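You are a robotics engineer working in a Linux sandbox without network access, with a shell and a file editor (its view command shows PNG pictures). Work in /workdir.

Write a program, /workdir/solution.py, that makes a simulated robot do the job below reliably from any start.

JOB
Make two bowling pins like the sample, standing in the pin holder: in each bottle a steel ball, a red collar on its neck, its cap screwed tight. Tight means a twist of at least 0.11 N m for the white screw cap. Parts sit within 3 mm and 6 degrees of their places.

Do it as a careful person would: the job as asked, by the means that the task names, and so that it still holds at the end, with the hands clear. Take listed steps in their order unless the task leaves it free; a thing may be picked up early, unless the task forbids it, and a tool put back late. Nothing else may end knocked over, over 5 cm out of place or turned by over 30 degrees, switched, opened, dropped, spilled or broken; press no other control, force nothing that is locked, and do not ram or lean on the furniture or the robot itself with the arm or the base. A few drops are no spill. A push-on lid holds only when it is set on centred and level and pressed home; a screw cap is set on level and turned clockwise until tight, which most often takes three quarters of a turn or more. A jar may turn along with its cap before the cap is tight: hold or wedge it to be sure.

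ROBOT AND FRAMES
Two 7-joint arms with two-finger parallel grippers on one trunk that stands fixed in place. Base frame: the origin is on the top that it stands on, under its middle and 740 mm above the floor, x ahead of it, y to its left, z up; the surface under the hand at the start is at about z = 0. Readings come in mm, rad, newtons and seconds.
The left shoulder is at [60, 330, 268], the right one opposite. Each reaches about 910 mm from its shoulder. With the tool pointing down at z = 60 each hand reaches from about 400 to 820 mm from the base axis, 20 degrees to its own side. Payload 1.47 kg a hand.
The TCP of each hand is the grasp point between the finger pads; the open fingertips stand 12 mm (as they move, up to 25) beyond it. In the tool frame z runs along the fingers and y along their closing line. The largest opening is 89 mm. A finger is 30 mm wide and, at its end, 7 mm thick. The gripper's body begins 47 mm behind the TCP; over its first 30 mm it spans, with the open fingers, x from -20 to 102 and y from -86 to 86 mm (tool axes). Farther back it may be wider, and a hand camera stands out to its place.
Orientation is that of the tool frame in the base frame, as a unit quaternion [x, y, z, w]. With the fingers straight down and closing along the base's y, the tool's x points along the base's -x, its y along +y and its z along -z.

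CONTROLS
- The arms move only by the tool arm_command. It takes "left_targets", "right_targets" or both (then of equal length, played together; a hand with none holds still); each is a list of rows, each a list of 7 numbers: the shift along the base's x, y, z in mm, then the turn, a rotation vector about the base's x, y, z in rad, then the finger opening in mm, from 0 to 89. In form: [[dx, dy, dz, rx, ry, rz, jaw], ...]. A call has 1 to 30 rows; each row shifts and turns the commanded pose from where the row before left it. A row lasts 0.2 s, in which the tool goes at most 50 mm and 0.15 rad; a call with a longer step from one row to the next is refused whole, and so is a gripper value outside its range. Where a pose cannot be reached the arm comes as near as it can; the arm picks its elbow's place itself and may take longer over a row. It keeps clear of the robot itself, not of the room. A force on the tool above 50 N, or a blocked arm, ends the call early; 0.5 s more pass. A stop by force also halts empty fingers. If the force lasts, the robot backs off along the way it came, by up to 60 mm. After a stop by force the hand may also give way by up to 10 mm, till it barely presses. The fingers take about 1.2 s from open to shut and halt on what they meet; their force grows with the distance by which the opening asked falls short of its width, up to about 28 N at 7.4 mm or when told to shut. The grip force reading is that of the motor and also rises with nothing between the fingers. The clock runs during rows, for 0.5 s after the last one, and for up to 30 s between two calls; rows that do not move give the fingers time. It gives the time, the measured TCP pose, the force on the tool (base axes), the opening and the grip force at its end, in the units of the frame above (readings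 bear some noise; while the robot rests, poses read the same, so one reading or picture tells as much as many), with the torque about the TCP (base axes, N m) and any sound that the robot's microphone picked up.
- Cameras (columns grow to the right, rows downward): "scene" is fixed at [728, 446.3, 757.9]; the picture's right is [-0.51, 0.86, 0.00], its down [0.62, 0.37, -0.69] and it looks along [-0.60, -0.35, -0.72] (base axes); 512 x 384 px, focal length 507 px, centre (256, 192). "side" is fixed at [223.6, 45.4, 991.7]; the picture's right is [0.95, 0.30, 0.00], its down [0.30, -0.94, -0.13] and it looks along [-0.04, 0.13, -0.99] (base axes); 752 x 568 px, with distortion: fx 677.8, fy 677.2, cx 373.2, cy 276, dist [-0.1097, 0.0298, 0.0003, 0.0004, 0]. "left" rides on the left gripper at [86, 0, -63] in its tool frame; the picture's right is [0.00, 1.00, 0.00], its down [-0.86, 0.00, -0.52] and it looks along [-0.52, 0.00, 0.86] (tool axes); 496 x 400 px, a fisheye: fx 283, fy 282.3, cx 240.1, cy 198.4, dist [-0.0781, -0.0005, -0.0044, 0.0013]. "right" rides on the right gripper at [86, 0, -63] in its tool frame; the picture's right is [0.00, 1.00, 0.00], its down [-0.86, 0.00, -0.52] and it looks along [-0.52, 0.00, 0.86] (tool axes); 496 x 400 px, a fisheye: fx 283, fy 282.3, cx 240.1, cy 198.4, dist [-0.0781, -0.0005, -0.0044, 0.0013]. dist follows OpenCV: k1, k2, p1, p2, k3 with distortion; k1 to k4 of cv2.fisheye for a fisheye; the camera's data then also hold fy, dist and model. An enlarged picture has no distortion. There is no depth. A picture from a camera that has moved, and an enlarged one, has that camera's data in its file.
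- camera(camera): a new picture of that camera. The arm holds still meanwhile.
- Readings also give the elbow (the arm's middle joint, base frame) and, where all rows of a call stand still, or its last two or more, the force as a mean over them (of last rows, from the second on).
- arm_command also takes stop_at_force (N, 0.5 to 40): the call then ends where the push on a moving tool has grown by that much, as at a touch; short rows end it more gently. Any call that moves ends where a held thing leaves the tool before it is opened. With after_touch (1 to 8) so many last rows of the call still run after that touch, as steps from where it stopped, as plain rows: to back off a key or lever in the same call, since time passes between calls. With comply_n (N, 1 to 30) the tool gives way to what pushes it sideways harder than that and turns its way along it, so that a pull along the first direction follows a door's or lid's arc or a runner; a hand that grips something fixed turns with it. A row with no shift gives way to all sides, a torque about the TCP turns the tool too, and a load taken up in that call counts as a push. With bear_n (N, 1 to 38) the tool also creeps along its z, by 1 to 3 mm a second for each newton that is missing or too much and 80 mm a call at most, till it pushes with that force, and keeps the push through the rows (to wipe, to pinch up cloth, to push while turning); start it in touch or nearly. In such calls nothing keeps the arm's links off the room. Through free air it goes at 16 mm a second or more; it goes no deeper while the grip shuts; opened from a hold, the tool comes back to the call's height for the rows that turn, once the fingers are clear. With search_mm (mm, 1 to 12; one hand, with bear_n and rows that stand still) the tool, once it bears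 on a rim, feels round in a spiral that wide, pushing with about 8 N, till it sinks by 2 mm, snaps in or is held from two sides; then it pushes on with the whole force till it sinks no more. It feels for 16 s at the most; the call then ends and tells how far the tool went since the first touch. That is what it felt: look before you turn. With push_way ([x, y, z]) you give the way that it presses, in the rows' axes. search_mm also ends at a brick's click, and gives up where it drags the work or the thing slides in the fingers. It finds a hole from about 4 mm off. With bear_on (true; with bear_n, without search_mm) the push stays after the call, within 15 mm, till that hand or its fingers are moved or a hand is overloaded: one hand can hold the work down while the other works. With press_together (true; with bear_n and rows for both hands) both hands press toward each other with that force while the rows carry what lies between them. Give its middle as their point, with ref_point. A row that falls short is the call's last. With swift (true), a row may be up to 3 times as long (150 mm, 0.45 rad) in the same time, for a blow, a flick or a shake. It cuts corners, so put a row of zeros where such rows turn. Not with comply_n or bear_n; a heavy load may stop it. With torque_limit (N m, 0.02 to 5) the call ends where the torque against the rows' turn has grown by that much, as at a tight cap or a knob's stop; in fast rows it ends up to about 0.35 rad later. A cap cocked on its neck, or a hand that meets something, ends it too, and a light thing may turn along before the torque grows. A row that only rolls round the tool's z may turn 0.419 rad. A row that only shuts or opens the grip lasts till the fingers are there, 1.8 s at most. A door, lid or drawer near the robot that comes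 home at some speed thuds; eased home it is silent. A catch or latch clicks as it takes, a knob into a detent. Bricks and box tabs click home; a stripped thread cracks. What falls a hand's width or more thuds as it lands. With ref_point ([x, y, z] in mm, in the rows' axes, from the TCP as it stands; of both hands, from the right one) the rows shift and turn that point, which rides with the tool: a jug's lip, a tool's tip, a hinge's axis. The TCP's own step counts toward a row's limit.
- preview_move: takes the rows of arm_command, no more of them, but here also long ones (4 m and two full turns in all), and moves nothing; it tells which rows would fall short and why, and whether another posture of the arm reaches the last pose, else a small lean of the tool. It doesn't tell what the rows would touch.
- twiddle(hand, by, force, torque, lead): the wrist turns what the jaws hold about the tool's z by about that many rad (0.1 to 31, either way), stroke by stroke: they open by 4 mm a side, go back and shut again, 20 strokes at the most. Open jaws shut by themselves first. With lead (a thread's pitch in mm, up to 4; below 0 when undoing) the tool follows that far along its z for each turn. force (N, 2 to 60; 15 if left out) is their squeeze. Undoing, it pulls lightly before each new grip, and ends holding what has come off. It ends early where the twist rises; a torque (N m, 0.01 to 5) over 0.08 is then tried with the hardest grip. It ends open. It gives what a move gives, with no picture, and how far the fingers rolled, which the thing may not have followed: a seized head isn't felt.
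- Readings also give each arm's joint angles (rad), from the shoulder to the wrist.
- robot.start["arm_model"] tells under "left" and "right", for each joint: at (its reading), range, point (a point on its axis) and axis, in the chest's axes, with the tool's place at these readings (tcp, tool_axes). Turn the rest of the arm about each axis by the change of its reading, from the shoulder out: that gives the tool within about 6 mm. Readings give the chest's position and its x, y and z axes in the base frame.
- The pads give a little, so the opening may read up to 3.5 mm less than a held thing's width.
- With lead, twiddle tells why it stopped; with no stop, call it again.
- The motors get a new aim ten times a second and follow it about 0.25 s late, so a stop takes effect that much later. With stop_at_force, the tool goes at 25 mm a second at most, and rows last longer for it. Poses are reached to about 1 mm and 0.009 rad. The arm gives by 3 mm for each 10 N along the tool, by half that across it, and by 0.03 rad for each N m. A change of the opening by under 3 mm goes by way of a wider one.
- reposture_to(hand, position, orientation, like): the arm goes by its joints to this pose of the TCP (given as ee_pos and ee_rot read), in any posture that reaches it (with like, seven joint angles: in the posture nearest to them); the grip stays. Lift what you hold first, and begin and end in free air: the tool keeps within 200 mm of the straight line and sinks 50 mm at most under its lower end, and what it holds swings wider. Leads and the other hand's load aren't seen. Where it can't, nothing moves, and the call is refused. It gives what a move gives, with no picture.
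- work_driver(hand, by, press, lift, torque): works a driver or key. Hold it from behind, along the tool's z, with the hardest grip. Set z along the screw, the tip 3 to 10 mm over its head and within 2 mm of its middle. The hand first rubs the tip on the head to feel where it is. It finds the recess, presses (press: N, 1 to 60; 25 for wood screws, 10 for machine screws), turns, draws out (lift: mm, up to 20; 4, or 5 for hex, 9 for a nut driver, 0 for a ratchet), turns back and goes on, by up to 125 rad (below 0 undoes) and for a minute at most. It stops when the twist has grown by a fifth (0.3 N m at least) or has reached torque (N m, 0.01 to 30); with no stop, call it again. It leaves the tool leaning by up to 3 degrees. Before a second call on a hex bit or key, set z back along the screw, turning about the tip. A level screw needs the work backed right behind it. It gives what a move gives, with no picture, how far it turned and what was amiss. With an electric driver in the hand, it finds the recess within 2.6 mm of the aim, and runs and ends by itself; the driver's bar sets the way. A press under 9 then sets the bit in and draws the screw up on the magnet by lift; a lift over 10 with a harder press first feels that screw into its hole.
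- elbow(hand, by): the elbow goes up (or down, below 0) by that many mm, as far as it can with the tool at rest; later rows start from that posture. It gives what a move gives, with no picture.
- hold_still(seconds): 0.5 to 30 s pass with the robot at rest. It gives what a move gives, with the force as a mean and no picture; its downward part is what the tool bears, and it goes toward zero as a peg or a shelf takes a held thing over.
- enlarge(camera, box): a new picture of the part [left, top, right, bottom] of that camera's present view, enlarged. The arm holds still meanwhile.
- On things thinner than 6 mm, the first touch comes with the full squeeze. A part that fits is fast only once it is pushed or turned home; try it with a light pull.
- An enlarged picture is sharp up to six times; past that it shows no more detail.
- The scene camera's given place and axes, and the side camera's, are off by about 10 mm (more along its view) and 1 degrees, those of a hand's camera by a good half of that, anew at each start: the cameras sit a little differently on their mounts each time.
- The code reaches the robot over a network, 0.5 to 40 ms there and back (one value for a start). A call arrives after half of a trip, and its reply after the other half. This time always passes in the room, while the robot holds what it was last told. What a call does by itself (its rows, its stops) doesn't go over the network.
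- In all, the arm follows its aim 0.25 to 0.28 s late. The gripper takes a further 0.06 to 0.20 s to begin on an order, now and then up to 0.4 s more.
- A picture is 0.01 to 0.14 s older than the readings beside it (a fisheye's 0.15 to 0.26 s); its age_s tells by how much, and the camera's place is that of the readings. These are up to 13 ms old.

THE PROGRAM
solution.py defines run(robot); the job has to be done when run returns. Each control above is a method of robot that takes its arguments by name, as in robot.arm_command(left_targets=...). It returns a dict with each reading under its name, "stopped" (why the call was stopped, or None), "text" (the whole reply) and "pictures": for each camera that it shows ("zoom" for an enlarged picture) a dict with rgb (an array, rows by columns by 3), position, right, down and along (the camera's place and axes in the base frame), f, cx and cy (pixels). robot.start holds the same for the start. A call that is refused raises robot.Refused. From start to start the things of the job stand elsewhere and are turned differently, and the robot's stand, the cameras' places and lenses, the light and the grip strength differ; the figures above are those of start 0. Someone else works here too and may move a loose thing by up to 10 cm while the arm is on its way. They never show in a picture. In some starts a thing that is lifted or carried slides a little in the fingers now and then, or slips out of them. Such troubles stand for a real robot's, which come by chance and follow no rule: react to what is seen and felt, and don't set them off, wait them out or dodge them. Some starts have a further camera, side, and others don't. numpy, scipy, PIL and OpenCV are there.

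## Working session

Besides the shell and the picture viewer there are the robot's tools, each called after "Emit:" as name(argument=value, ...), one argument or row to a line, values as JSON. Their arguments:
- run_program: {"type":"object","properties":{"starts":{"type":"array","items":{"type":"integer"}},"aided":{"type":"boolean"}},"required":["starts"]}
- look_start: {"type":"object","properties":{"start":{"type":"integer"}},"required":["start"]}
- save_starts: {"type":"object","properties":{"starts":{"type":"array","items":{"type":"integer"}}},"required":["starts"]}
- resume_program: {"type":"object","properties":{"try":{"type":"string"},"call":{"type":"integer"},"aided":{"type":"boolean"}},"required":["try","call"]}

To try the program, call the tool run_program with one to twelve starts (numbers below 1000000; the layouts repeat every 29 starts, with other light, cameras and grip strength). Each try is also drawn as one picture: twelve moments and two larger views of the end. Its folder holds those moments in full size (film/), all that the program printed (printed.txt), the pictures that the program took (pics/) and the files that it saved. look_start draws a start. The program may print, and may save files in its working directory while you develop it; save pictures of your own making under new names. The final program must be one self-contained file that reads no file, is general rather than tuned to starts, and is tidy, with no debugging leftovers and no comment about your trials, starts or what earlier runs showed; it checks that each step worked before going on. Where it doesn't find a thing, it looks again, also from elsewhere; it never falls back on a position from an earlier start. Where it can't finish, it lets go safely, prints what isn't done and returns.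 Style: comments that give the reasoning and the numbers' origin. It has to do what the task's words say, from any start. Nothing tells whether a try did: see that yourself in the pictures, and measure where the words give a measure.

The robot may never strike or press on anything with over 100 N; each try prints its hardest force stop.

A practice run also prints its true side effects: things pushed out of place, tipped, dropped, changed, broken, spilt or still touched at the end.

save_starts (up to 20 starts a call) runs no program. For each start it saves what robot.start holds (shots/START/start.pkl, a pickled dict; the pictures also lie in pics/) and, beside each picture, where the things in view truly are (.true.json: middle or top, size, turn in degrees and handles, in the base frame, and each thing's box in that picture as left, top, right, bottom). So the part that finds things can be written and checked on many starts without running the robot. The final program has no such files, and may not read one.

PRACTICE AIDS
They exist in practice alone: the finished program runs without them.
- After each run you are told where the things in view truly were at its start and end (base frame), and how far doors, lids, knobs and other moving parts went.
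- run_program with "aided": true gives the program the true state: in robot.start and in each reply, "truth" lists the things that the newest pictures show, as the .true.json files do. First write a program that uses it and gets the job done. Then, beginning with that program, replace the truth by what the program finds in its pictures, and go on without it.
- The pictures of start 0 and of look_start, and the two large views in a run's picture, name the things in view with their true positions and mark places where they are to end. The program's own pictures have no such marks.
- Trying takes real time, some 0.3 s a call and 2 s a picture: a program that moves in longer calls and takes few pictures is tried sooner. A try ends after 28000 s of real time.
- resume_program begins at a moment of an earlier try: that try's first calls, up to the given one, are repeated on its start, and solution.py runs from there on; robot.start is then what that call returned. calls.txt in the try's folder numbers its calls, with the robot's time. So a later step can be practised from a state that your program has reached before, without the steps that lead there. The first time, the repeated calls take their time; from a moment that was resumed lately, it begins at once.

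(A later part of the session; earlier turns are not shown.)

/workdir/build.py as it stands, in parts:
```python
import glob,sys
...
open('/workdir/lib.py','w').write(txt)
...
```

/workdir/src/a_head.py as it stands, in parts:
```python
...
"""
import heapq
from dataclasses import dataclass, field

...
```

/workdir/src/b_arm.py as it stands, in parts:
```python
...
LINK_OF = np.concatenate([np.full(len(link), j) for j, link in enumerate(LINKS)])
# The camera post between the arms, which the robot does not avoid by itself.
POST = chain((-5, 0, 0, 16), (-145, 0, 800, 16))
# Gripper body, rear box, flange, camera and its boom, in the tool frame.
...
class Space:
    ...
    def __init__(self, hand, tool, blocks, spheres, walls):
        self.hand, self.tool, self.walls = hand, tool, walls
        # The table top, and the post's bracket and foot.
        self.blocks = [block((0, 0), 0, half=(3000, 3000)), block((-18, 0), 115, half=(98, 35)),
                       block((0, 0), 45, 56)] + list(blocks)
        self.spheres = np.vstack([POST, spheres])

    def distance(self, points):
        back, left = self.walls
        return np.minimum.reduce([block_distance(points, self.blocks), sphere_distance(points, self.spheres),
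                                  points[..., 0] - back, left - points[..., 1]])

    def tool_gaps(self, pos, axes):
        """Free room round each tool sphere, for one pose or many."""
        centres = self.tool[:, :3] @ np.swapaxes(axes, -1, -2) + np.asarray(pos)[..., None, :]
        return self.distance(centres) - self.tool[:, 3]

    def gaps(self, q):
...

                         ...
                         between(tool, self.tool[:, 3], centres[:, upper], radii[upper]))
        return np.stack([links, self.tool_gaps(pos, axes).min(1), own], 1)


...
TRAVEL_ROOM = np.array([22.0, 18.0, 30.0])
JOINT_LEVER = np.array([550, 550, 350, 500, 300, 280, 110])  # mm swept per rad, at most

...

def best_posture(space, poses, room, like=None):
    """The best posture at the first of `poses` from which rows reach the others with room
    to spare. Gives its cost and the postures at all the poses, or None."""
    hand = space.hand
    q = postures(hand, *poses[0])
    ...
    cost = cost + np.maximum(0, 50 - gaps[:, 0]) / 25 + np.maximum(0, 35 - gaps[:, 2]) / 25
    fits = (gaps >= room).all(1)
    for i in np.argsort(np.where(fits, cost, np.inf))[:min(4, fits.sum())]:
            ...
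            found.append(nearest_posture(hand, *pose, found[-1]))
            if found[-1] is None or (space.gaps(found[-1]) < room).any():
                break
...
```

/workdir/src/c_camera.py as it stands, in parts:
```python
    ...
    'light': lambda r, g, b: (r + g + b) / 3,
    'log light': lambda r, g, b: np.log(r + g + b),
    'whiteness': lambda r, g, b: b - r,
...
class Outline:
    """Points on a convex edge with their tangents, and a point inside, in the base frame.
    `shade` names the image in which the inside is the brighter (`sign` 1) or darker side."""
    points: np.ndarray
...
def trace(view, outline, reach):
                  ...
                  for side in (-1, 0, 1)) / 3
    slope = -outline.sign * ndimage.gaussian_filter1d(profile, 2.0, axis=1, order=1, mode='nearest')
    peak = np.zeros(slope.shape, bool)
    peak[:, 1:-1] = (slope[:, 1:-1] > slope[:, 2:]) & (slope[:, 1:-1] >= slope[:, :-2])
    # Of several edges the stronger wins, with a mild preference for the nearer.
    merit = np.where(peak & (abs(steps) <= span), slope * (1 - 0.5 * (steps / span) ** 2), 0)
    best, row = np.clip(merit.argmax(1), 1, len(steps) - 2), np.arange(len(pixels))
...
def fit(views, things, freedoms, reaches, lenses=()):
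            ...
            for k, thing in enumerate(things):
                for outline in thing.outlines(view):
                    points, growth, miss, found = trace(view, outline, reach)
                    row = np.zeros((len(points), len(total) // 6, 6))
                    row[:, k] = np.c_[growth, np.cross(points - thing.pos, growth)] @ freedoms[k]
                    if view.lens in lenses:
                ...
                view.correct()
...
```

View /workdir/v/m.png

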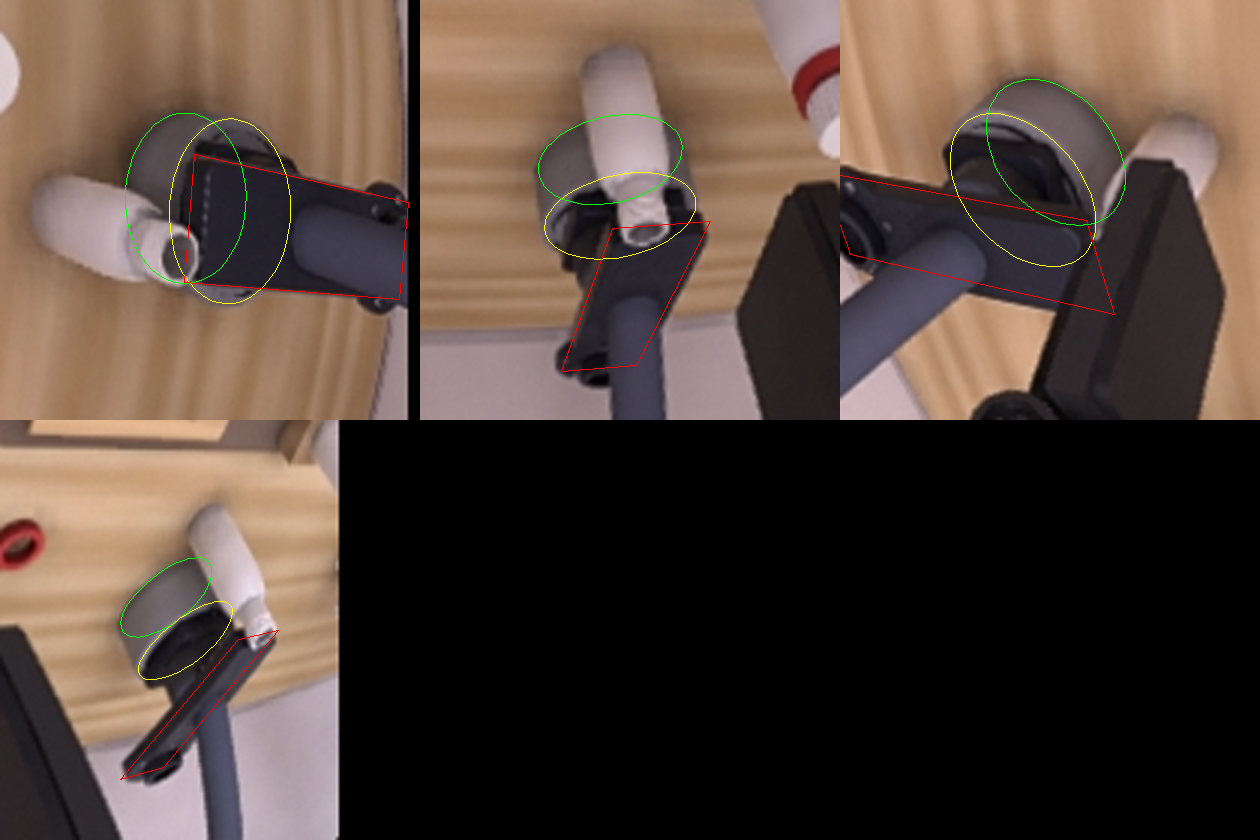

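View /workdir/v/z.png

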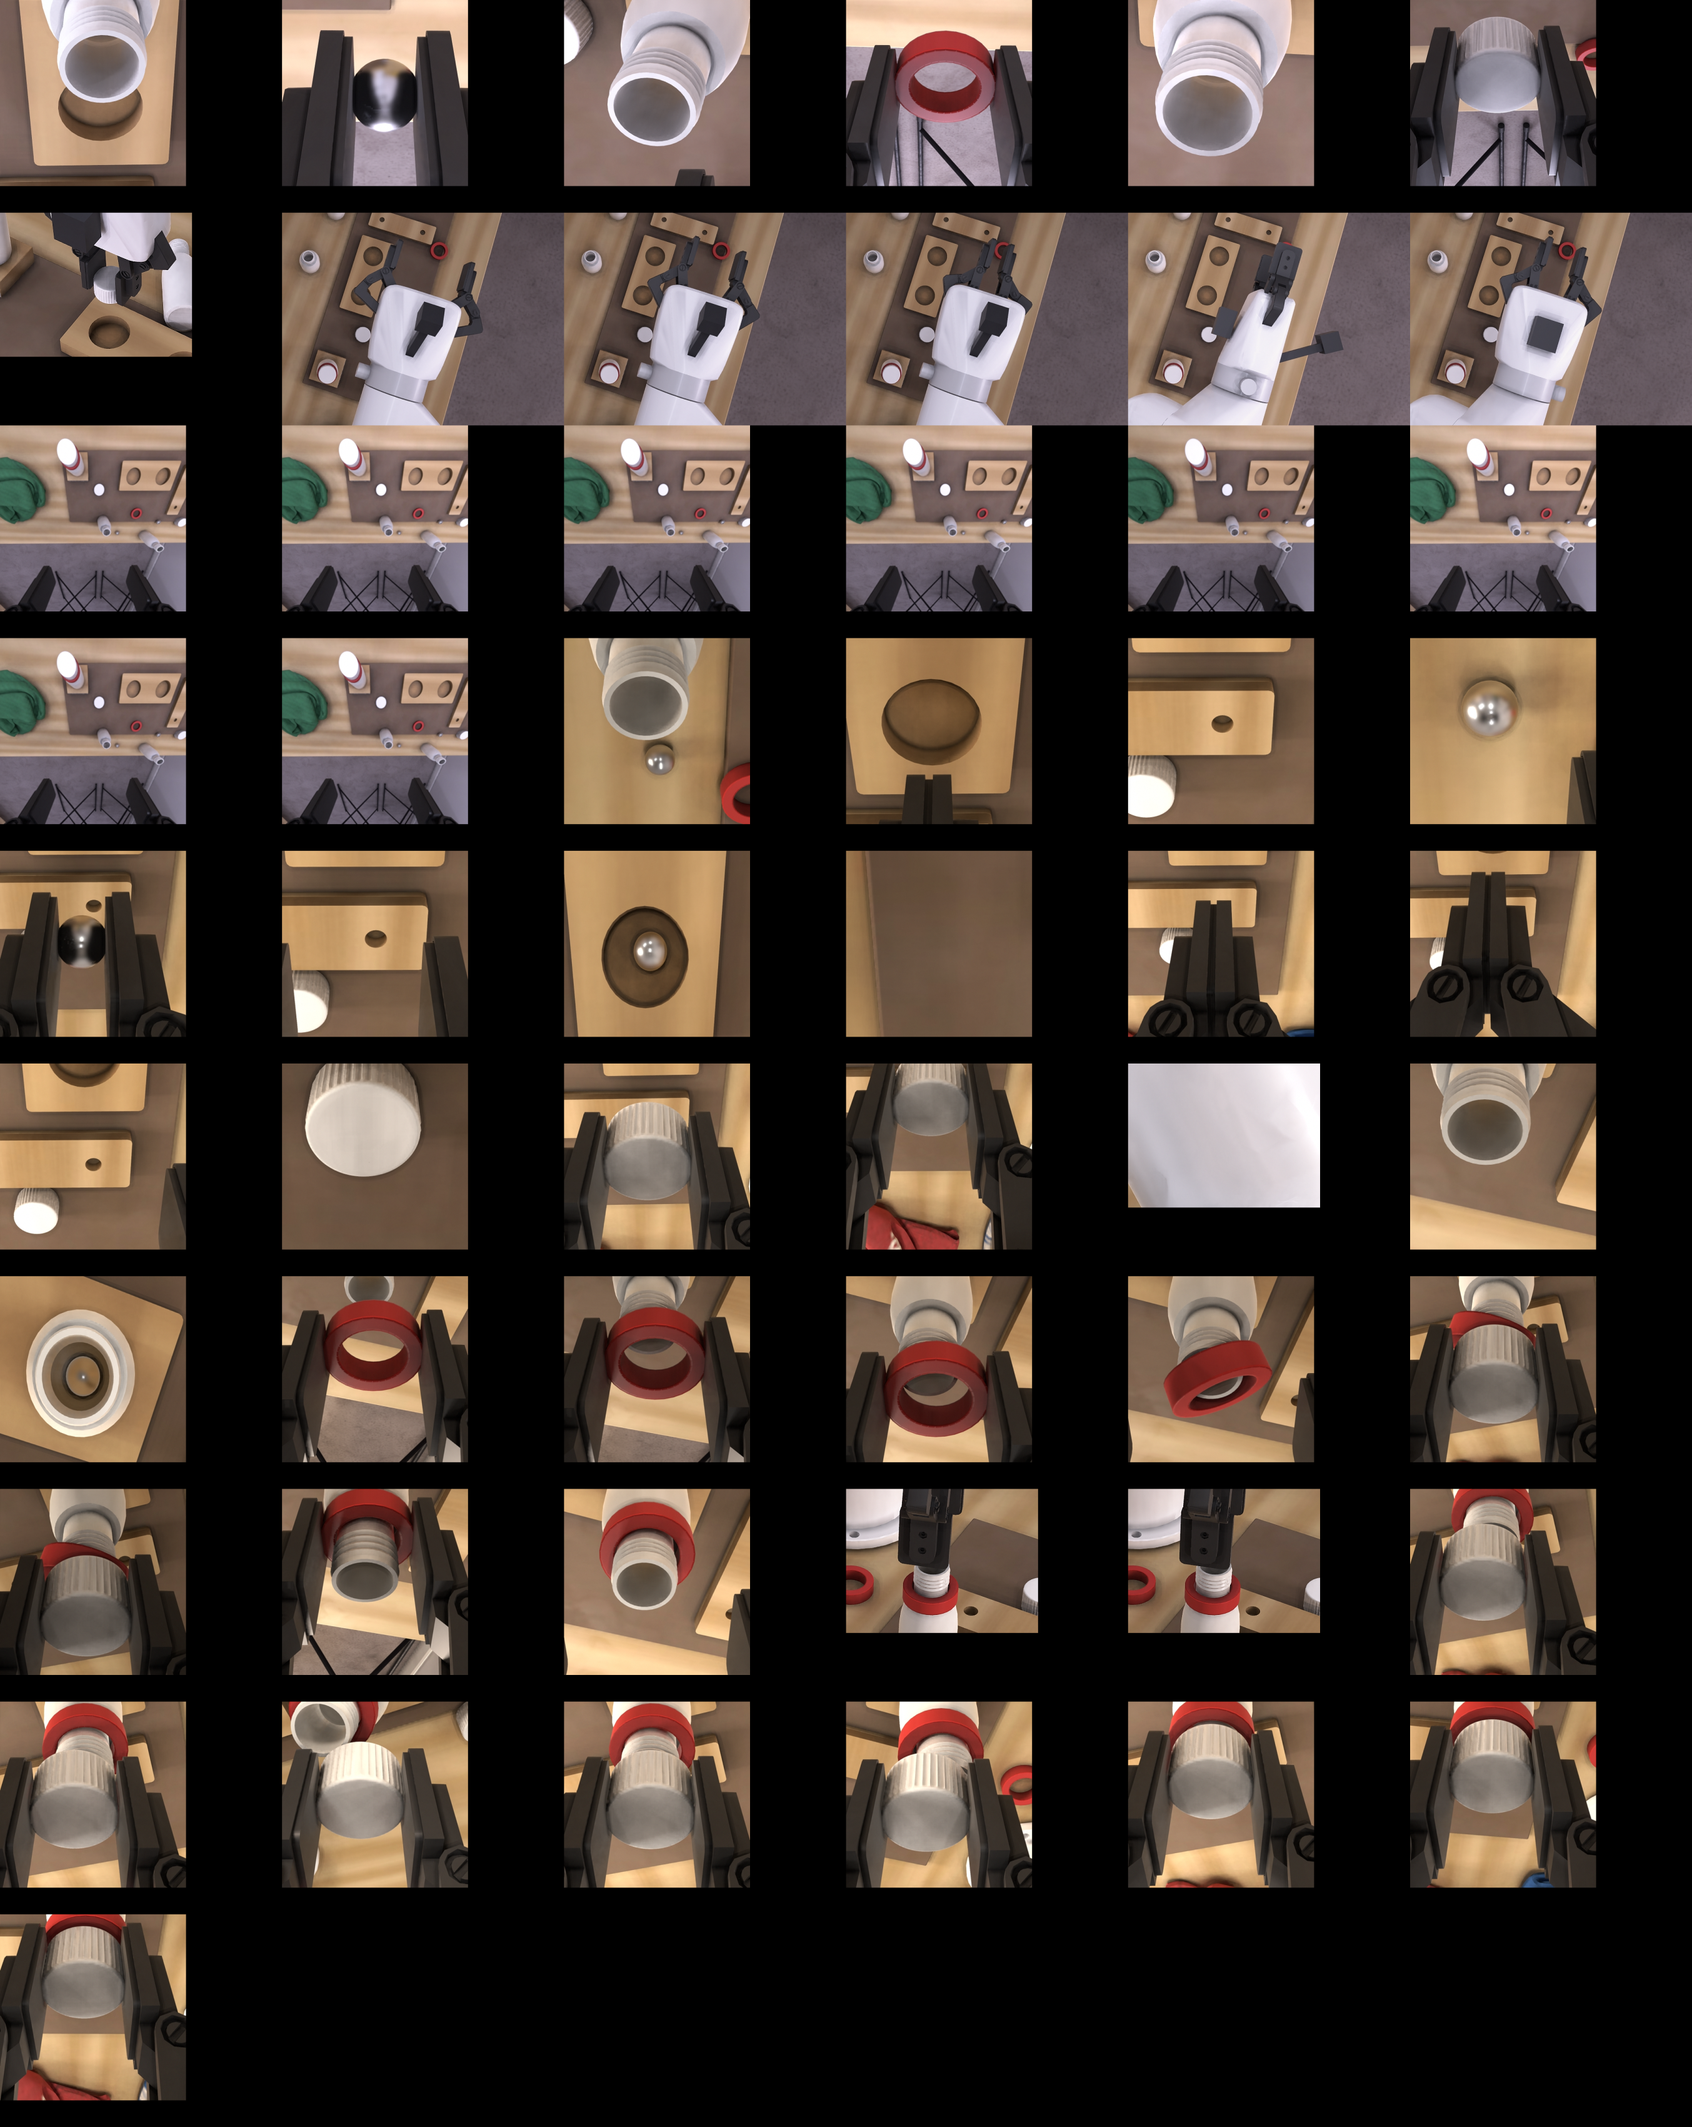

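```bash
cd /workdir; python3 - <<'E'
s=open('src/b_arm.py').read()
s=s.replace('''# The camera post between the arms, which the robot does not avoid by itself.
POST = chain((-5, 0, 0, 16), (-145, 0, 800, 16))''','''# The camera post between the arms and its plate, which the robot does not avoid by itself.
POST = np.vstack([chain((-5, 0, 0, 16), (-145, 0, 800, 16)), [(-8, 0, 65, 36)]]
                 + [chain((-110, y, 78, 15), (56, y, 105, 13)) for y in (-15, 15)])''')
s=s.replace('''        # The table top, and the post's bracket and foot.
        self.blocks = [block((0, 0), 0, half=(3000, 3000)), block((-18, 0), 115, half=(98, 35)),
                       block((0, 0), 45, 56)] + list(blocks)
        self.spheres = np.vstack([POST, spheres])

    def distance(self, points):
        back, left = self.walls
        return np.minimum.reduce([block_distance(points, self.blocks), sphere_distance(points, self.spheres),
                                  points[..., 0] - back, left - points[..., 1]])

    def tool_gaps(self, pos, axes):
        """Free room round each tool sphere, for one pose or many."""
        centres = self.tool[:, :3] @ np.swapaxes(axes, -1, -2) + np.asarray(pos)[..., None, :]
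        return self.distance(centres) - self.tool[:, 3]
''','''        table_top, post_foot = block((0, 0), 0, half=(3000, 3000)), block((0, 0), 55, 50)
        self.blocks = np.array([table_top, post_foot] + list(blocks))
        self.spheres = np.vstack([POST, spheres])

    def distance(self, points, wider=0.0):
        back, left = self.walls
        return np.minimum.reduce([block_distance(points, self.blocks + wider * np.eye(8)[6]),
                                  sphere_distance(points, self.spheres) - wider,
                                  points[..., 0] - back, left - points[..., 1]])

    def tool_gaps(self, pos, axes, wider=0.0):
        """The least room round the tool at one pose or many, were all things `wider`."""
        centres = self.tool[:, :3] @ np.swapaxes(axes, -1, -2) + np.asarray(pos)[..., None, :]
        return (self.distance(centres, wider) - self.tool[:, 3]).min(-1)
''').replace("self.tool_gaps(pos, axes).min(1), own","self.tool_gaps(pos, axes), own")
s=s.replace('''def best_posture(space, poses, room, like=None):
    """The best posture at the first of `poses` from which rows reach the others with room
    to spare. Gives its cost and the postures at all the poses, or None."""
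''','''def best_posture(space, poses, like=None):
    """The best posture at the first of `poses`, where the arm arrives by its joints and from
    where rows reach the others. Gives its cost and the postures at all the poses, or None."""
''').replace("fits = (gaps >= room).all(1)","fits = (gaps >= TRAVEL_ROOM).all(1)").replace("(space.gaps(found[-1]) < room).any()","(space.gaps(found[-1]) < ROW_ROOM).any()").replace("JOINT_LEVER = ","ROW_ROOM = np.array([10.0, 0.0, 20.0])  # the same for short, straight moves\nJOINT_LEVER = ")
open('src/b_arm.py','w').write(s)

s=open('src/c_camera.py').read()
s=s.replace("""    'log light':""","""    'colour': lambda r, g, b: np.dstack([np.sqrt(r + g + b), b - r, r - g]),
    'log light':""")
s=s.replace('''    `shade` names the image in which the inside is the brighter (`sign` 1) or darker side."""''','''    `shade` names the image in which the inside is the brighter (`sign` 1) or darker side;
    in the 'colour' image any change counts."""''')
s=s.replace('''    slope = -outline.sign * ndimage.gaussian_filter1d(profile, 2.0, axis=1, order=1, mode='nearest')
''','''    slope = ndimage.gaussian_filter1d(profile, 2.0, axis=1, order=1, mode='nearest')
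    slope = np.linalg.norm(slope, axis=2) if slope.ndim == 3 else -outline.sign * slope
''').replace("slope * (1 - 0.5 * (steps / span) ** 2), 0)","np.sqrt(abs(slope)) * (1 - 0.5 * (steps / span) ** 2), 0)").replace("np.where(peak & (abs(steps) <= span),","np.where(peak & (slope > 0) & (abs(steps) <= span),")
s=s.replace('''                for outline in thing.outlines(view):
''','''                for outline in thing.outlines(view):
                    for solid in (solid for cover in thing.behind for solid in cover.solids()):
                        outline = outline.only(overlap(view, outline.points, solid) < -1.5)
''')
s=s.replace("return float(np.mean(usable & (abs(misses + rows @ step) < 1))), len(misses)","return float(np.mean(usable & (abs(misses + rows @ step) < np.maximum(1, 2 * scales)))), len(misses)")
open('src/c_camera.py','w').write(s)
E
cat > src/d_find.py <<'E'
# ---------------------------------------------------------------- the things

# All sizes were measured from calibrated pictures. Flat things: half sizes and top height.
SLABS = {'board': ((250.25, 100.15), 6.0), 'holder': ((80, 35), 24.0), 'strip': ((70, 20), 18.0)}
HOLE_OFFSET, HOLE_RADIUS, HOLE_FLOOR = 43.0, 20.7, 12.0
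SAMPLE_BLOCK_TOP = 30.0
# The parts as convex pieces turned from profiles: (radius, height above the part's middle).
PROFILES = {
    'bottle': [[(15.5, -56), (19, -54), (20, -49), (20, 8), (18.7, 18), (15.7, 28)], [(11.8, 28), (11.8, 56)]],
    'cap': [[(15.4, -9.5), (15.4, 8.8), (14.7, 9.5)]],
    'collar': [[(18, -5), (18, 5)]],
    'ball': [[(7.9 * np.cos(a), 7.9 * np.sin(a)) for a in np.linspace(-1.45, 1.45, 15)]]}
SOLIDS = {kind: [np.vstack([circle(*knot) for knot in piece]) for piece in pieces] for kind, pieces in PROFILES.items()}
RADIUS = {'bottle': 20.0, 'cap': 15.4, 'collar': 18.0, 'ball': 8.0}
HALF_HEIGHT = {'bottle': 56.0, 'cap': 9.5, 'collar': 5.0, 'ball': 8.0}
MOUTH_RADIUS, COLLAR_BORE = 9.7, 12.8
# The same parts as spheres, for keeping a carried one clear of things.
SPHERES = {'bottle': chain((0, 0, -37, 20), (0, 0, 10, 20), (0, 0, 44, 12)), 'ball': np.array([[0, 0, 0, 8.0]]),
           'cap': np.c_[circle(6, 0, count=6), [9] * 6], 'collar': np.c_[circle(13, 0, count=8), [4.8] * 8]}


class Thing:
    """A thing's kind and pose. Slabs have their origin on the table, parts in their middle.
    `behind` lists parts that may hide it in a picture."""

    def __init__(self, kind, pos, axes=np.eye(3)):
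        self.kind, self.pos, self.axes, self.behind = kind, np.array(pos, float), axes, []

    def world(self, points):
        return np.asarray(points, float) @ self.axes.T + self.pos


class Slab(Thing):
    def outlines(self, view):
        half, top = SLABS[self.kind]
        if self.kind == 'board':
            return [silhouette(view, self.world(np.vstack([rectangle(half, 0), rectangle(half, top)])), 8, 'light', -1)]
        holes = (-HOLE_OFFSET, HOLE_OFFSET) if self.kind == 'holder' else ()
        return [polygon(self.world(rectangle(half, top)), 4, 'light')] + [
            polygon(self.world(circle(HOLE_RADIUS, top, (x, 0))), 3, 'light', -1) for x in holes]

    def covers(self, points, margin=0.0):
        return (abs(((points - self.pos) @ self.axes)[..., :2]) < np.add(SLABS[self.kind][0], margin)).all(-1)

    def blocks(self):
        half, top = SLABS[self.kind]
        return [block(self.pos, top, half=half, yaw=np.arctan2(self.axes[1, 0], self.axes[0, 0]))]


class Part(Thing):
    @property
    def axis(self):
        return self.axes[:, 2]

    @property
    def tilt(self):
        return float(np.arccos(np.clip(self.axis[2], -1, 1)))

    def solids(self):
        return [self.world(solid) for solid in SOLIDS[self.kind]]

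    def holds(self, point, margin=6.0):
        local = (point - self.pos) @ self.axes
        return np.hypot(*local[:2]) < RADIUS[self.kind] + margin and abs(local[2]) < HALF_HEIGHT[self.kind] + margin

    def blocks(self):
        tops = [solid[:, 2].max() for solid in self.solids()]
        if self.tilt > 0.8:
            return [block(self.pos, max(tops), half=(HALF_HEIGHT[self.kind], RADIUS[self.kind]),
                          yaw=np.arctan2(self.axis[1], self.axis[0]))]
        return [block(self.pos, top, max(knot[0] for knot in piece)) for top, piece in zip(tops, PROFILES[self.kind])]

    def outlines(self, view):
        """From afar only the silhouette's hue tells; an enlarged picture shows every edge."""
        sharp = view.fisheye is None
        shade = 'colour' if sharp else {'collar': 'redness', 'ball': 'steel'}.get(self.kind, 'whiteness')
        spacing = 0.8 if sharp else max(1.2, np.linalg.norm(self.pos - view.pos) / 100)
        solids, half = self.solids(), HALF_HEIGHT[self.kind]
        facing = unit(view.pos - self.world([0, 0, half])) @ self.axis
        found = [silhouette(view, solid, spacing, shade) for solid in solids]
        if self.kind == 'bottle':
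            found = [edge.only(overlap(view, edge.points, other) < -1) for edge, other in zip(found, solids[::-1])]
            if facing > (0.15 if sharp else 0.5):
                found.append(polygon(self.world(circle(MOUTH_RADIUS, half)), spacing, 'light', -1))
        if self.kind == 'collar':  # one sees through it where both ends of the bore are open
            ends = [self.world(circle(COLLAR_BORE, side * half)) for side in (1, -1)]
            for end, other in zip(ends, ends[::-1]):
                edge = polygon(end, spacing, shade, -1)
                found.append(edge.only(overlap(view, edge.points, other) > 0))
        return found


# ---------------------------------------------------------------- finding them

def plane(xs, ys):
    return np.stack(np.meshgrid(xs, ys, [0.0], indexing='ij'), -1)[:, :, 0]


CELL = 2.5
GRID = plane(np.arange(-60, 600, CELL), np.arange(-320, 800, CELL))  # the table within reach


def top_views(views, shades, height):
    """Maps of the table at a height: each shade's mean over the views that see the spot,
    and the number of those views."""
    points = (GRID + np.multiply.outer(height, UP)).astype(np.float32)
    total = 0
    for view in views:
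        values = view.sample(np.dstack([view.reach()] + [view.shade(name) for name in shades]), points)
        seen = values[..., :1] > np.linalg.norm(points - view.pos.astype(np.float32), axis=-1, keepdims=True)
        values[..., 0] = 1
        total = total + values * seen
    return np.moveaxis(total[..., 1:] / np.maximum(total[..., :1], 1), 2, 0), total[..., 0]


def disc(outer, inner=-1.0):
    span = np.arange(-int(outer / CELL), int(outer / CELL) + 1) * CELL
    distance = np.hypot(*np.meshgrid(span, span))
    return ((distance <= outer) & (distance > inner)).astype(np.uint8)


def mean_over(image, shape):
    return cv2.filter2D(image, -1, shape.astype(np.float32) / shape.sum(), borderType=cv2.BORDER_REPLICATE)


def spot(image, inner, outer):
    """By how much a disc stands out from a ring around it."""
    return mean_over(image, disc(inner)) - mean_over(image, disc(outer + 5, outer))


def peaks(score, least, apart, most=6):
    """Grid indices of the highest separate peaks."""
    score, found = score.copy(), []
    while len(found) < most and score.max() > least:
        found.append(np.unravel_index(score.argmax(), score.shape))
        score[np.linalg.norm(GRID - GRID[found[-1]], axis=-1) < apart] = 0
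    return found


def find_slab(kind, light, seen, allowed):
    """The place and turn at which the slab's rim stands out most from the band around it."""
    sign, count = -1 if kind == 'board' else 1, int(np.hypot(*SLABS[kind][0]) / CELL / 2) + 5
    # Clipped to the range from board to wood, so that black or white things count no more.
    light = np.clip(light, *np.percentile(light[seen > 2], [20, 75]))[::2, ::2].astype(np.float32)
    offsets = plane(*[np.arange(-count, count + 1) * 2 * CELL] * 2)
    found = []
    for yaw in np.radians(np.arange(0, 180, 3)):
        slab = Slab(kind, np.zeros(3), rot_z(yaw))
        inner, edge, outer = (slab.covers(offsets, margin) for margin in (-15, 0, 15))
        score = sign * (mean_over(light, edge & ~inner) - mean_over(light, outer & ~edge))
        score[~allowed[::2, ::2]] = -np.inf
        slab.pos = GRID[::2, ::2].reshape(-1, 3)[score.argmax()]
        found.append((score.max(), slab))
    return max(found, key=lambda pair: pair[0])[1]


def calibrate(views):
    """Find the flat things, and from their known sizes the cameras' true places and colours."""
    (light,), seen = top_views(views, ['log light'], SLABS['board'][1])
    board = find_slab('board', light, seen, seen > 3)
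    (light,), seen = top_views(views, ['log light'], SLABS['holder'][1])
    holder = find_slab('holder', light, seen, board.covers(GRID, -20))
    strip = find_slab('strip', light, seen, board.covers(GRID, -20) & ~holder.covers(GRID, 20))
    lenses = list(dict.fromkeys(view.lens for view in views))
    flat = freedom([30, 30, 0], [0, 0, 0.1])
    fit(views, [board], [flat], (16, 12), lenses)
    if fit(views, [board, holder, strip], [flat] * 3, (8, 5, 3, 2), lenses)[0] < 0.7:
        for lens in lenses:
            lens.fix = np.zeros(6)
        raise Setback('the work board and the holder were not found')
    around = polygon(board.world(rectangle(np.add(SLABS['board'][0], 25), 0)), 6, 'light').points
    for lens in lenses:
        lens.wood = 4 + np.median(np.vstack([view.sample(view.rgb, around)[~view.hidden(around)]
                                             for view in views if view.lens is lens]), 0).astype(np.float32)
    for view in views:
        view.nearest, view.shades = None, {}
    return board, holder, strip


def tilted(azimuth, tilt):
    return rot_z(azimuth) @ rot_y(tilt)


def cloth_domes(cloth):
    """Spheres, sunk half into the table, that cover the clothes; these are up to 80 mm high."""
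    left, domes = np.minimum(cv2.distanceTransform(cloth, cv2.DIST_L2, 5) * CELL, 75), []
    while left.max() > 20:
        index = np.unravel_index(left.argmax(), left.shape)
        domes.append([*GRID[index], left[index] + 5])
        left[np.linalg.norm(GRID - GRID[index], axis=-1) < left[index]] = 0
    return np.reshape(domes, (-1, 4))


@dataclass(eq=False)
class Pin:
    """One hole of the holder: how many of the steps are done there, and its bottle."""
    side: int
    done: int = 0
    bottle: Part = None


class Table:
    """What is known of the things on the table."""

    def __init__(self):
        self.slabs, self.sample, self.loose, self.domes = [], None, [], np.zeros((0, 4))
        self.pins = [Pin(-1), Pin(1)]

    @property
    def holder(self):
        return self.slabs[1]

    def hole(self, pin):
        return self.holder.world([pin.side * HOLE_OFFSET, 0, HOLE_FLOOR])

    def walls(self):
        """The wall behind the robot, and the one at the table's left end."""
        return -170.0, self.slabs[0].pos[1] + 700 if self.slabs else 810.0

    def blocks(self, without=()):
        if self.sample is None:  # not yet seen: nothing on the table is higher than this
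            return [block((300, 200), 150, half=(250, 500))]
        found = [block(self.sample.pos, 146, 20), block(self.sample.pos, SAMPLE_BLOCK_TOP + 2, half=(29, 29))]
        for thing in self.slabs + self.loose:
            found += [] if thing in without else thing.blocks()
        return found + [block(pin.bottle.pos, 133, 20) for pin in self.pins if pin.bottle and pin not in without]

    def support(self, points, margin=0.0):
        """The height of what lies under the points."""
        return np.max([SLABS[slab.kind][1] * slab.covers(points, margin) for slab in self.slabs], axis=0)

    def rest(self, part):
        """Bring a fitted pose in line with gravity. A cap or collar may rest aslant on the
        board's edge, and a ball on a collar."""
        if part.kind == 'ball':
            rims = [other.pos[2] + HALF_HEIGHT['collar'] for other in self.loose
                    if other.kind == 'collar' and 8 < flat_gap(other.pos, part.pos) < RADIUS['collar'] + 2]
            floors = np.array(rims + [self.support(part.pos, margin) for margin in (-2, 2)]) + RADIUS['ball']
            part.pos[2] = floors[0] if rims else floors[np.argmin(abs(floors - part.pos[2]))]
            return
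        under = self.support(circle(RADIUS[part.kind], 0, part.pos))
        level = part.tilt < 0.07 or (part.tilt < 0.5 and np.ptp(under) == 0)
        part.axes = np.eye(3) if level else tilted(np.arctan2(part.axis[1], part.axis[0]), part.tilt)
        points = np.vstack(part.solids())
        part.pos[2] -= (points[:, 2] - self.support(points, -3)).min()

    def measure(self, views, part, reaches):
        """Fit a loose part to the pictures; gives the share of its outline that was found."""
        if part.kind == 'bottle':
            turn = [0, 0, 0] if part.tilt < 0.8 else [0.1, 0.1, 0.2]
        else:
            turn = [0.2, 0.2, 0] if part.kind != 'ball' and len(views) > 1 else [0, 0, 0]
        height = 0 if len(views) == 1 or not any(turn) and part.kind != 'ball' else 5
        share, count = fit(views, [part], [freedom([8, 8, height], turn)], reaches)
        self.rest(part)
        return share if count > 20 else 0.0

    def find_parts(self, views):
        """Find the loose parts, the sample and the clothes. A spot counts as filled where the
        views agree on a part's colour there; the part's outline then has to fit them too."""
        floor = self.support(GRID)
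        (low, red, dyed), seen = top_views(views, ['white', 'red', 'dyed'], floor + 8)
        middle, shoulder, neck = (top_views(views, ['white'], z)[0][0] for z in (floor + 19, 65.0, 100.0))
        if self.sample is None:  # it stands on a block, and so is the tallest
            tall = mean_over(np.minimum(shoulder, top_views(views, ['white'], 138.0)[0][0]), disc(10)) * (floor > 0)
            place = GRID.reshape(-1, 3)[tall.argmax()]
            self.sample = Part('bottle', place + (SAMPLE_BLOCK_TOP + HALF_HEIGHT['bottle']) * UP)
            fit(views, [self.sample], [freedom([8, 8, 0], [0, 0, 0])], (8, 5, 3))
        cloth = ndimage.binary_fill_holes(cv2.morphologyEx(np.uint8(dyed > 0.5), cv2.MORPH_CLOSE, disc(5)))
        cloth = cv2.morphologyEx(np.uint8(cloth), cv2.MORPH_OPEN, disc(23))
        self.domes = cloth_domes(cloth)
        # Wide pale areas are the floor beyond the table's edge.
        pale = cv2.morphologyEx(np.uint8((low > 0.4) | (seen < 2)), cv2.MORPH_OPEN, disc(32))
        free = (cloth == 0) & (cv2.dilate(pale, disc(5)) == 0) & (seen >= 2) & (GRID[..., 0] > -10)
        taken = [(self.sample.pos, 32), ((0, 0), 55)] + [(SHOULDER[hand], 70) for hand in HANDS]
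        for place, radius in taken + [(pin.bottle.pos, 26) for pin in self.pins if pin.bottle]:
            free &= np.linalg.norm(GRID[..., :2] - place[:2], axis=-1) > radius

        offsets, yaws, bars = plane(*[np.arange(-20, 21) * CELL] * 2), np.radians(np.arange(0, 180, 12)), []
        for yaw in yaws:
            along, across, _ = np.moveaxis(abs(offsets @ rot_z(yaw)), 2, 0)
            bars.append(mean_over(middle, (along < 40) & (across < 15))
                        - mean_over(middle, (along < 35) & (abs(across - 29) < 4)))
        bar_yaw = yaws[np.argmax(bars, 0)]
        # Largest first, since a piece of a bottle would also pass for a cap or a ball.
        searches = [('bottle', False, spot(np.minimum.reduce([middle, shoulder, neck]), 10, 33), 0.5),
                    ('bottle', True, np.max(bars, 0), 0.5),
                    ('cap', False, spot(low, 13, 21), 0.5),
                    ('collar', False, mean_over(red, disc(18, 11)) - mean_over(red, disc(27, 23)), 0.3),
                    ('ball', False, np.maximum(spot(low, 5, 10), spot(middle, 5, 10)), 0.55)]
        self.loose = []
        for kind, lies, score, least in searches:
            for index in peaks(score * free, least, 1.6 * RADIUS[kind]):
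                place = GRID[index] + floor[index] * UP
                if kind != 'collar' and any(p.kind != 'collar' and p.holds(place + 10 * UP) for p in self.loose):
                    continue
                if lies:  # the neck, at one end or the other, shifts the middle toward it
                    ways = [tilted(bar_yaw[index] + turn, np.pi / 2) for turn in (0, np.pi)]
                    tried = [Part(kind, place + RADIUS[kind] * UP + 8 * axes[:, 2], axes) for axes in ways]
                else:
                    tried = [Part(kind, place + HALF_HEIGHT[kind] * UP)]
                shares = [self.measure(views, part, (8, 5, 3, 2) if kind == 'bottle' else (4, 3, 2)) for part in tried]
                # A ball is too small for its outline to tell much, but its spot is unmistakable.
                if score[index] > 0.72 if kind == 'ball' else max(shares) > 0.55:
                    self.loose.append(tried[int(np.argmax(shares))])


E
cat > src/e_rig.py <<'E'
# ---------------------------------------------------------------- the robot

OPEN = 89.0
# Bearing, reach and height: out of the other arm's way, and clear of the walls.
PARKED = {'left': (0.85, 340, 330), 'right': (-0.15, 360, 330)}


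class Rig:
    """The two arms and their cameras."""

    def __init__(self, robot, table):
        self.robot, self.table, self.last = robot, table, robot.start
        self.jaw = {hand: min(OPEN, self.width(hand)) for hand in HANDS}
        self.held = dict.fromkeys(HANDS)  # the part in each hand, with its pose in the tool frame
        self.lens = {hand: Lens() for hand in HANDS}

    def call(self, name, **arguments):
        reply = getattr(self.robot, name)(**arguments)
        if 'left_ee_pos' in reply:
            self.last = reply
        return reply

    def pose(self, hand):
        return np.array(self.last[hand + '_ee_pos']), Rotation.from_quat(self.last[hand + '_ee_rot']).as_matrix()

    def joints(self, hand):
        return np.array(self.last[hand + '_joint angles'])

    def width(self, hand):
        return self.last[hand + '_gripper_width']

    def spheres(self, hand, q=None, opening=None, pad=20):
        """The whole arm with its gripper, as it stands or in a given posture. The links
        are padded by the margin at which the robot itself halts the other arm."""
        centres, radii = arm_spheres(hand, self.joints(hand) if q is None else q)
        pos, axes = self.pose(hand) if q is None else tool_pose(hand, q)
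        tool = gripper_spheres(self.width(hand) if opening is None else opening)
        return np.vstack([np.c_[centres[0], radii + pad], np.c_[tool[:, :3] @ axes.T + pos, tool[:, 3]]])

    def space(self, hand, opening, held=None, without=(), other=None):
        """The room round an arm; unless its spheres are given, the other arm is parked."""
        tool = gripper_spheres(opening)
        if held:
            tool = np.vstack([tool, np.c_[held.world(SPHERES[held.kind][:, :3]), SPHERES[held.kind][:, 3]]])
        if other is None:
            other = self.spheres(OTHER[hand], self.parked(OTHER[hand]))
        return Space(hand, tool, self.table.blocks(without), np.vstack([other, self.table.domes]), self.table.walls())

    def hop(self, hand, goal):
        """One checked leg. The robot refuses wide swings, so those are made in halves."""
        start, (pos, axes) = self.joints(hand), tool_pose(hand, goal)
        try:
            reply = self.call('reposture_to', hand=hand, position=pos.tolist(), like=goal.tolist(),
                              orientation=Rotation.from_matrix(axes).as_quat().tolist())
        except self.robot.Refused:
            return abs(goal - start).max() > 0.5 and self.hop(hand, (start + goal) / 2) and self.hop(hand, goal)
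        if reply['stopped']:
            raise Setback(f'the {hand} arm was stopped on its way: {reply["stopped"]}')
        return True

    def travel(self, hand, goal):
        """Go to a posture by the joints, along a checked route."""
        for _ in range(3):
            space = self.space(hand, self.width(hand), self.held[hand], other=self.spheres(OTHER[hand]))
            route = plan_route(space, self.joints(hand), goal)
            if route and all(self.hop(hand, q) for q in route):
                return
        raise Setback(f'no free way for the {hand} arm')

    def parked(self, hand):
        return plain_posture(hand, *PARKED[hand], np.clip(self.joints(hand)[6], -2.6, 2.6))

    def park(self, hand):
        if abs(self.parked(hand) - self.joints(hand)).max() > 0.15:
            self.travel(hand, self.parked(hand))

    def rows(self, hand, steps, **options):
        """Play steps (shift and turn) with the opening as it was last asked."""
        rows = [[*map(float, step), float(self.jaw[hand])] for step in steps]
        return self.call('arm_command', **{hand + '_targets': rows}, **options)

    def grip(self, hand, opening):
        self.jaw[hand] = opening
        self.rows(hand, np.zeros((1, 6)))

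    def move(self, hand, pos, axes=None, step=30.0, touch=None):
        """A straight move. With `touch` (N) it may end at a touch; any other stop is a setback."""
        start, start_axes = self.pose(hand)
        turn = np.zeros(3) if axes is None else Rotation.from_matrix(axes @ start_axes.T).as_rotvec()
        count = int(min(28, max(np.linalg.norm(pos - start) / step, np.linalg.norm(turn) / 0.12) + 1))
        steps = [np.r_[pos - start, turn] / count] * count + [np.zeros(6)]
        reply = self.rows(hand, steps, **({'stop_at_force': touch} if touch else {}))
        if touch and reply['stopped']:
            return
        if reply['stopped'] or np.linalg.norm(self.pose(hand)[0] - pos) > 6:
            raise Setback(f'the {hand} hand fell short: {reply["stopped"] or "out of reach"}')

    def align(self, hand, pos, within):
        """Moves end up to a millimetre or two off, but the readings are exact."""
        for _ in range(8):
            error = pos - self.pose(hand)[0]
            if np.linalg.norm(error * [1, 1, 0.4]) < within:
                return
            self.rows(hand, [np.r_[0.7 * error, 0, 0, 0], np.zeros(6)])

    def view(self, hand, picture):
        robot = np.vstack([POST] + [self.spheres(h, pad=0) for h in HANDS])
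        return View(picture, self.lens[hand], robot, self.pose(hand)[1])

    def look(self, hand, at=None):
        """A picture from a hand at rest; with `at`, enlarged to just hold those points."""
        time.sleep(0.3)  # a picture is up to 0.26 s old
        if at is None:
            return self.view(hand, self.call('camera', camera=hand)['pictures'][hand])
        (pos, axes), wide = self.pose(hand), self.robot.start['pictures'][hand]
        start_axes = Rotation.from_quat(self.robot.start[hand + '_ee_rot']).as_matrix()
        pixels = View(wide, self.lens[hand], None, start_axes).project(
            (at - pos) @ axes @ start_axes.T + self.robot.start[hand + '_ee_pos'])
        size = np.array(np.shape(wide['rgb'])[1::-1])
        half = min(np.ptp(pixels, axis=0).max() / 2 + 14, size.min() / 2)
        middle = np.clip((pixels.min(0) + pixels.max(0)) / 2, half, size - half)
        box = [int(v) for v in np.r_[middle - half, middle + half]]
        return self.view(hand, self.call('enlarge', camera=hand, box=box)['pictures']['zoom'])


E
cat > src/f_plan.py <<'E'
# ---------------------------------------------------------------- grips

APPROACH = 85.0  # how far back along the fingers a part is looked at before it is taken
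TIP_CLEARANCE = {'cap': 4.0, 'collar': 2.0, 'ball': 2.0}  # above the part's underside
BOTTLE_GRIP = 6.0  # above its middle: still on the straight wall, and well over the holder


@dataclass
class Grip:
    """A way to hold a part: the tool's pose in the part's frame, and the opening to come in with."""
    pos: np.ndarray
    axes: np.ndarray
    lean: float
    opening: float
    cost: float

    def on(self, part):
        return part.world(self.pos), part.axes @ self.axes

    def holding(self, kind):
        return Part(kind, -self.pos @ self.axes, self.axes.T)


def grip_point(kind, lean):
    """Where the part's middle lies in the tool frame. Low parts are taken with the fingertips
    just off the table; the more the tool leans, the nearer to their low corner."""
    up = tool_down(0, lean)[2]
    if kind == 'bottle':
        return np.array([0, 0, 12.0]) - BOTTLE_GRIP * up
    inset = min(FINGER_HALF_WIDTH, 2.5 / max(abs(np.sin(lean)), 1e-3))
    end = np.array([np.sign(lean) * (FINGER_HALF_WIDTH - inset), 0, fingertip(2 * RADIUS[kind])])
    return end + (HALF_HEIGHT[kind] - TIP_CLEARANCE[kind] - inset * abs(np.sin(lean))) * up


def grips(rig, hand, part):
    """For each turn and lean of the tool the best way to set the fingers round a part, cheapest first."""
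    width, ways = 2 * RADIUS[part.kind], []
    for lean in np.radians([0, -15, -30, -45, 15, 30] + ([-60, -75, -90] if part.tilt > 0.8 else [])):
        middle = grip_point(part.kind, lean)
        for yaw in np.radians(np.arange(0, 360, 20)):
            axes = tool_down(yaw, lean)
            world = part.axes @ axes
            # A leaning tool has less of the pads on the part, and sees less if its camera dips.
            cost = 2.5 * abs(world[2, 1]) + (1 + world[2, 2]) * 4 + abs(lean) * (2 if lean > 0 else 0.8)
            if world[2, 2] < -0.68 and abs(world[2, 1]) < 0.4:
                ways += [(len(ways), axes, -axes @ middle + lift * UP + aside * rot_z(yaw)[:, 0], lean,
                          cost + 0.5 * lift + abs(aside) / 8) for lift in (0, 2, 4) for aside in (0, -6, 6)
                         if not (lean and aside) and not (part.kind == 'bottle' and lift + abs(aside))]
    family, axes, pos, lean, cost = map(np.array, zip(*ways))
    poses = part.world(pos), part.axes @ axes
    # Shutting fingers may nudge a loose neighbour aside, but must not scrape on anything fixed.
    shuts = rig.space(hand, width, without=rig.table.loose).tool_gaps(*poses) > 0.3
    found = {}
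    for opening, extra in ((width + 20, 0.0), (width + 10, 0.7)):
        space = rig.space(hand, opening, without=[part])
        clear = sum(space.tool_gaps(*poses, wider) > 0.3 for wider in (0, 2, 5, 9))
        for i in np.flatnonzero(shuts & (clear > 0)):
            grip = Grip(pos[i], axes[i], lean[i], opening, cost[i] + extra + (3.0, 1.4, 0.5, 0.0)[clear[i] - 1])
            found[family[i]] = min(found.get(family[i], grip), grip, key=lambda g: g.cost)
    return sorted(found.values(), key=lambda g: g.cost)


def plan_taking(rig, part, onward):
    """The cheapest hand, grip and posture to take a part with. `onward(hand, grip)` gives
    the cost of setting it down again from that grip, or None."""
    options = sorted(((hand, grip) for hand in HANDS if flat_gap(part.pos, SHOULDER[hand]) < 830
                      for grip in grips(rig, hand, part)), key=lambda option: option[1].cost)
    best, later = (np.inf, None), {}
    for hand, grip in options:
        if grip.cost + 0.5 > best[0]:
            break
        pos, axes = grip.on(part)
        if later.get((hand, grip.lean), 0) is None:
            continue
        found = best_posture(rig.space(hand, grip.opening, without=[part]),
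                             [(pos - back * axes[:, 2], axes) for back in (APPROACH, APPROACH / 2, 0)], rig.joints(hand))
        if found:
            if (hand, grip.lean) not in later:
                later[hand, grip.lean] = onward(hand, grip)
            if later[hand, grip.lean] is not None and grip.cost + found[0] + later[hand, grip.lean] < best[0]:
                best = grip.cost + found[0] + later[hand, grip.lean], (hand, grip, found[1][0])
    return best[1]


def upright(held, yaw):
    """Tool axes that stand a held part upright, with the camera facing along yaw."""
    level = Rotation.align_vectors([tool_down(0, np.arctan2(-held.axis[0], -held.axis[2]))[2]], [held.axis])[0]
    return tool_down(yaw, np.arctan2(-held.axis[0], -held.axis[2])) @ level.as_matrix()


def withdrawn(pos, axes):
    """Where the hand goes after letting go: back along its fingers, and a little up."""
    return pos - 60 * axes[:, 2] + 25 * UP


def plan_setting(rig, hand, held, seat, hover, without):
    """The cost, and the best posture from which to lower a held part by `hover` onto `seat`."""
    space, found = rig.space(hand, 2 * RADIUS[held.kind] + 14, without=without), []
    for yaw in np.radians(np.arange(0, 360, 30)):
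        axes = upright(held, yaw)
        pos = seat - axes @ held.pos
        found.append(best_posture(space, [(pos + hover * UP, axes), (pos, axes), (withdrawn(pos, axes), axes)],
                                  rig.joints(hand)))
    return min(((cost, q[0]) for cost, q in filter(None, found)), key=lambda pair: pair[0], default=None)


HOLD_OPENING, CAP_OPENING = 62.0, 43.0
CAP_GRIP = 141.0  # the TCP's height with the pads on a cap that is set on but not yet turned
ROLLS = np.arange(-2.8, 2.81, 0.2)


def plan_screwing(rig, pin):
    """Postures for one hand to hold a pin's bottle from the side and the other to turn its cap
    from above, with the widest range of the last joint that leaves both hands clear."""
    place, best = pin.bottle.pos * [1, 1, 0], (np.inf, None)
    for hand in HANDS:
        other, space = OTHER[hand], rig.space(hand, CAP_OPENING, without=[pin])
        tops = [best_posture(space, [(place + height * UP, tool_down(yaw)) for height in (CAP_GRIP + 70, CAP_GRIP)])
                for yaw in np.radians(np.arange(0, 360, 45))]
        tops = sorted(filter(None, tops), key=lambda top: top[0])
        space, holds = rig.space(other, HOLD_OPENING, without=[pin]), []
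        for yaw in np.radians(np.arange(0, 360, 15)) if tops else ():
            for lean, height in ((-np.pi / 2, 68), (-np.pi / 2, 76), (-1.35, 66)):
                axes = tool_down(yaw, lean)
                pos = place + height * UP - 10 * axes[:, 2]
                found = space.tool_gaps(pos, axes) > 8 and best_posture(
                    space, [(withdrawn(pos, axes), axes), (pos - 50 * axes[:, 2], axes), (pos, axes)])
                if found:
                    holds.append((found[0], found[1], (pos, axes)))
                    break
        for hold_cost, hold, hold_pose in sorted(holds, key=lambda hold: hold[0])[:8]:
            space = rig.space(hand, CAP_OPENING, without=[pin], other=rig.spheres(other, hold[2], 2 * RADIUS['bottle']))
            for top_cost, top in tops[:3]:
                gaps = space.gaps(np.c_[np.tile(top[1][:6], (len(ROLLS), 1)), ROLLS])
                runs, count = ndimage.label((gaps >= ROW_ROOM + [0, 6, 5]).all(1))
                rolls = ROLLS[runs == 1 + np.argmax(np.bincount(runs)[1:])] if count else []
                if len(rolls) > 6:
                    cost = hold_cost + top_cost + 12 / np.ptp(rolls)
                    if cost < best[0]:
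                        best = cost, (hand, np.r_[top[0][:6], rolls[len(rolls) // 2]], (rolls[0], rolls[-1]),
                                      hold[0], hold_pose)
    return best[1]


E
sed -i 's/^import heapq$/import heapq\nimport time/; s/from dataclasses import dataclass, field/from dataclasses import dataclass/' src/a_head.py; python3 build.py
cat > fake.py <<'E'
from ds import *; import json
def truth_of(s):
    T={}
    for f in glob.glob(f'/workdir/shots/{s}/**/*.true.json',recursive=True):
        d=json.load(open(f))
        for t in (d if isinstance(d,list) else d.get('things',[])): T[(t['name'],tuple(t['centre']))]=t
    return list(T.values())
DOMES=None
def world(s):
    global DOMES
    if DOMES is None:
        if not os.path.exists('/workdir/domes.pkl'):
            views,_,_=load('/workdir/runs/025_start8/survey.pkl'); t=Table(); t.slabs=list(calibrate(views)); t.find_parts(views); pickle.dump(t.domes-[*t.slabs[0].pos,0],open('/workdir/domes.pkl','wb'))
        DOMES=pickle.load(open('/workdir/domes.pkl','rb'))
    T=truth_of(s); t=Table(); h=np.array([x for x in T if kind(x)=='holder'][0]['centre'])*[1,1,0]; b=h+[40,0,0]; A=rot_z(np.pi/2)
    t.slabs=[Slab('board',b,A),Slab('holder',h,A),Slab('strip',b+[0,125,0])]; t.sample=Part('bottle',b+[-60,-205,86]); t.domes=DOMES+[*b,0]
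    for x in sorted(T,key=lambda x:kind(x)=='ball'):
        k=kind(x)
        if k not in PROFILES: continue
        p=Part(k,x['centre'])
        if k=='bottle' and x['tilt']>45: p.axes=tilted(np.radians(x['yaw']-90),np.pi/2)
        elif k!='ball' and x['tilt']:
            d=(p.pos-b)[:2]; az=(0 if d[0]>0 else np.pi) if abs(abs(d[0])-100)<abs(abs(d[1])-250) else np.sign(d[1])*np.pi/2
            p.axes=tilted(az,np.radians(x['tilt']))
        t.rest(p); t.loose.append(p)
    class R: start=pickle.load(open(f'/workdir/shots/{s}/start.pkl','rb'))
    return t,Rig(R,t)
E
cat > t6.py <<'E'
from fake import *
SEAT={'bottle':(68,45),'ball':(132,45),'collar':(101,70),'cap':(122,57)}
for s in map(int,sys.argv[1:]):
    t,rig=world(s); o=[]; t0=time.time()
    for k in SEAT:
        for pin,p in zip(t.pins,sorted([p for p in t.loose if p.kind==k],key=lambda p:p.pos[1])):
            seat=t.hole(pin)*[1,1,0]+SEAT[k][0]*UP
            def onward(h,g):
                r=plan_setting(rig,h,g.holding(k),seat,SEAT[k][1],[pin,p]); return r and r[0]
            r=plan_taking(rig,p,onward); tag=''
            if not r: r=plan_taking(rig,p,lambda h,g:0); tag='RELAY'
            o.append(f"{k[:3]} {tag}{r[0][0]}{np.degrees(r[1].lean):.0f}/{r[1].cost:.1f}" if r else f'{k} NONE {p.pos.round()}')
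            t.loose.remove(p)
            if k=='bottle': pin.bottle=Part(k,seat)
    t1=time.time()
    for pin in t.pins:
        r=plan_screwing(rig,pin); o.append(f"top {r[0][0]} {r[2][0]:.1f}..{r[2][1]:.1f} z{r[4][0][2]:.0f}{r[4][1][:,2].round(1)}" if r else 'SCREW NONE')
    print(s,'|'.join(o),'%.0f+%.0fs'%(t1-t0,time.time()-t1),flush=True)
E
python3 t6.py 0
```

```text
1166 lines
0 bot r-15/0.3|bot l30/1.6|bal r-15/0.3|bal l-15/0.3|col r0/0.1|col r0/0.0|cap r0/0.0|cap r0/0.0|top r -2.8..-0.8 z68[-0.9  0.3 -0.2]|top r 0.2..2.2 z68[-1.   0.  -0.2] 44+4s
```

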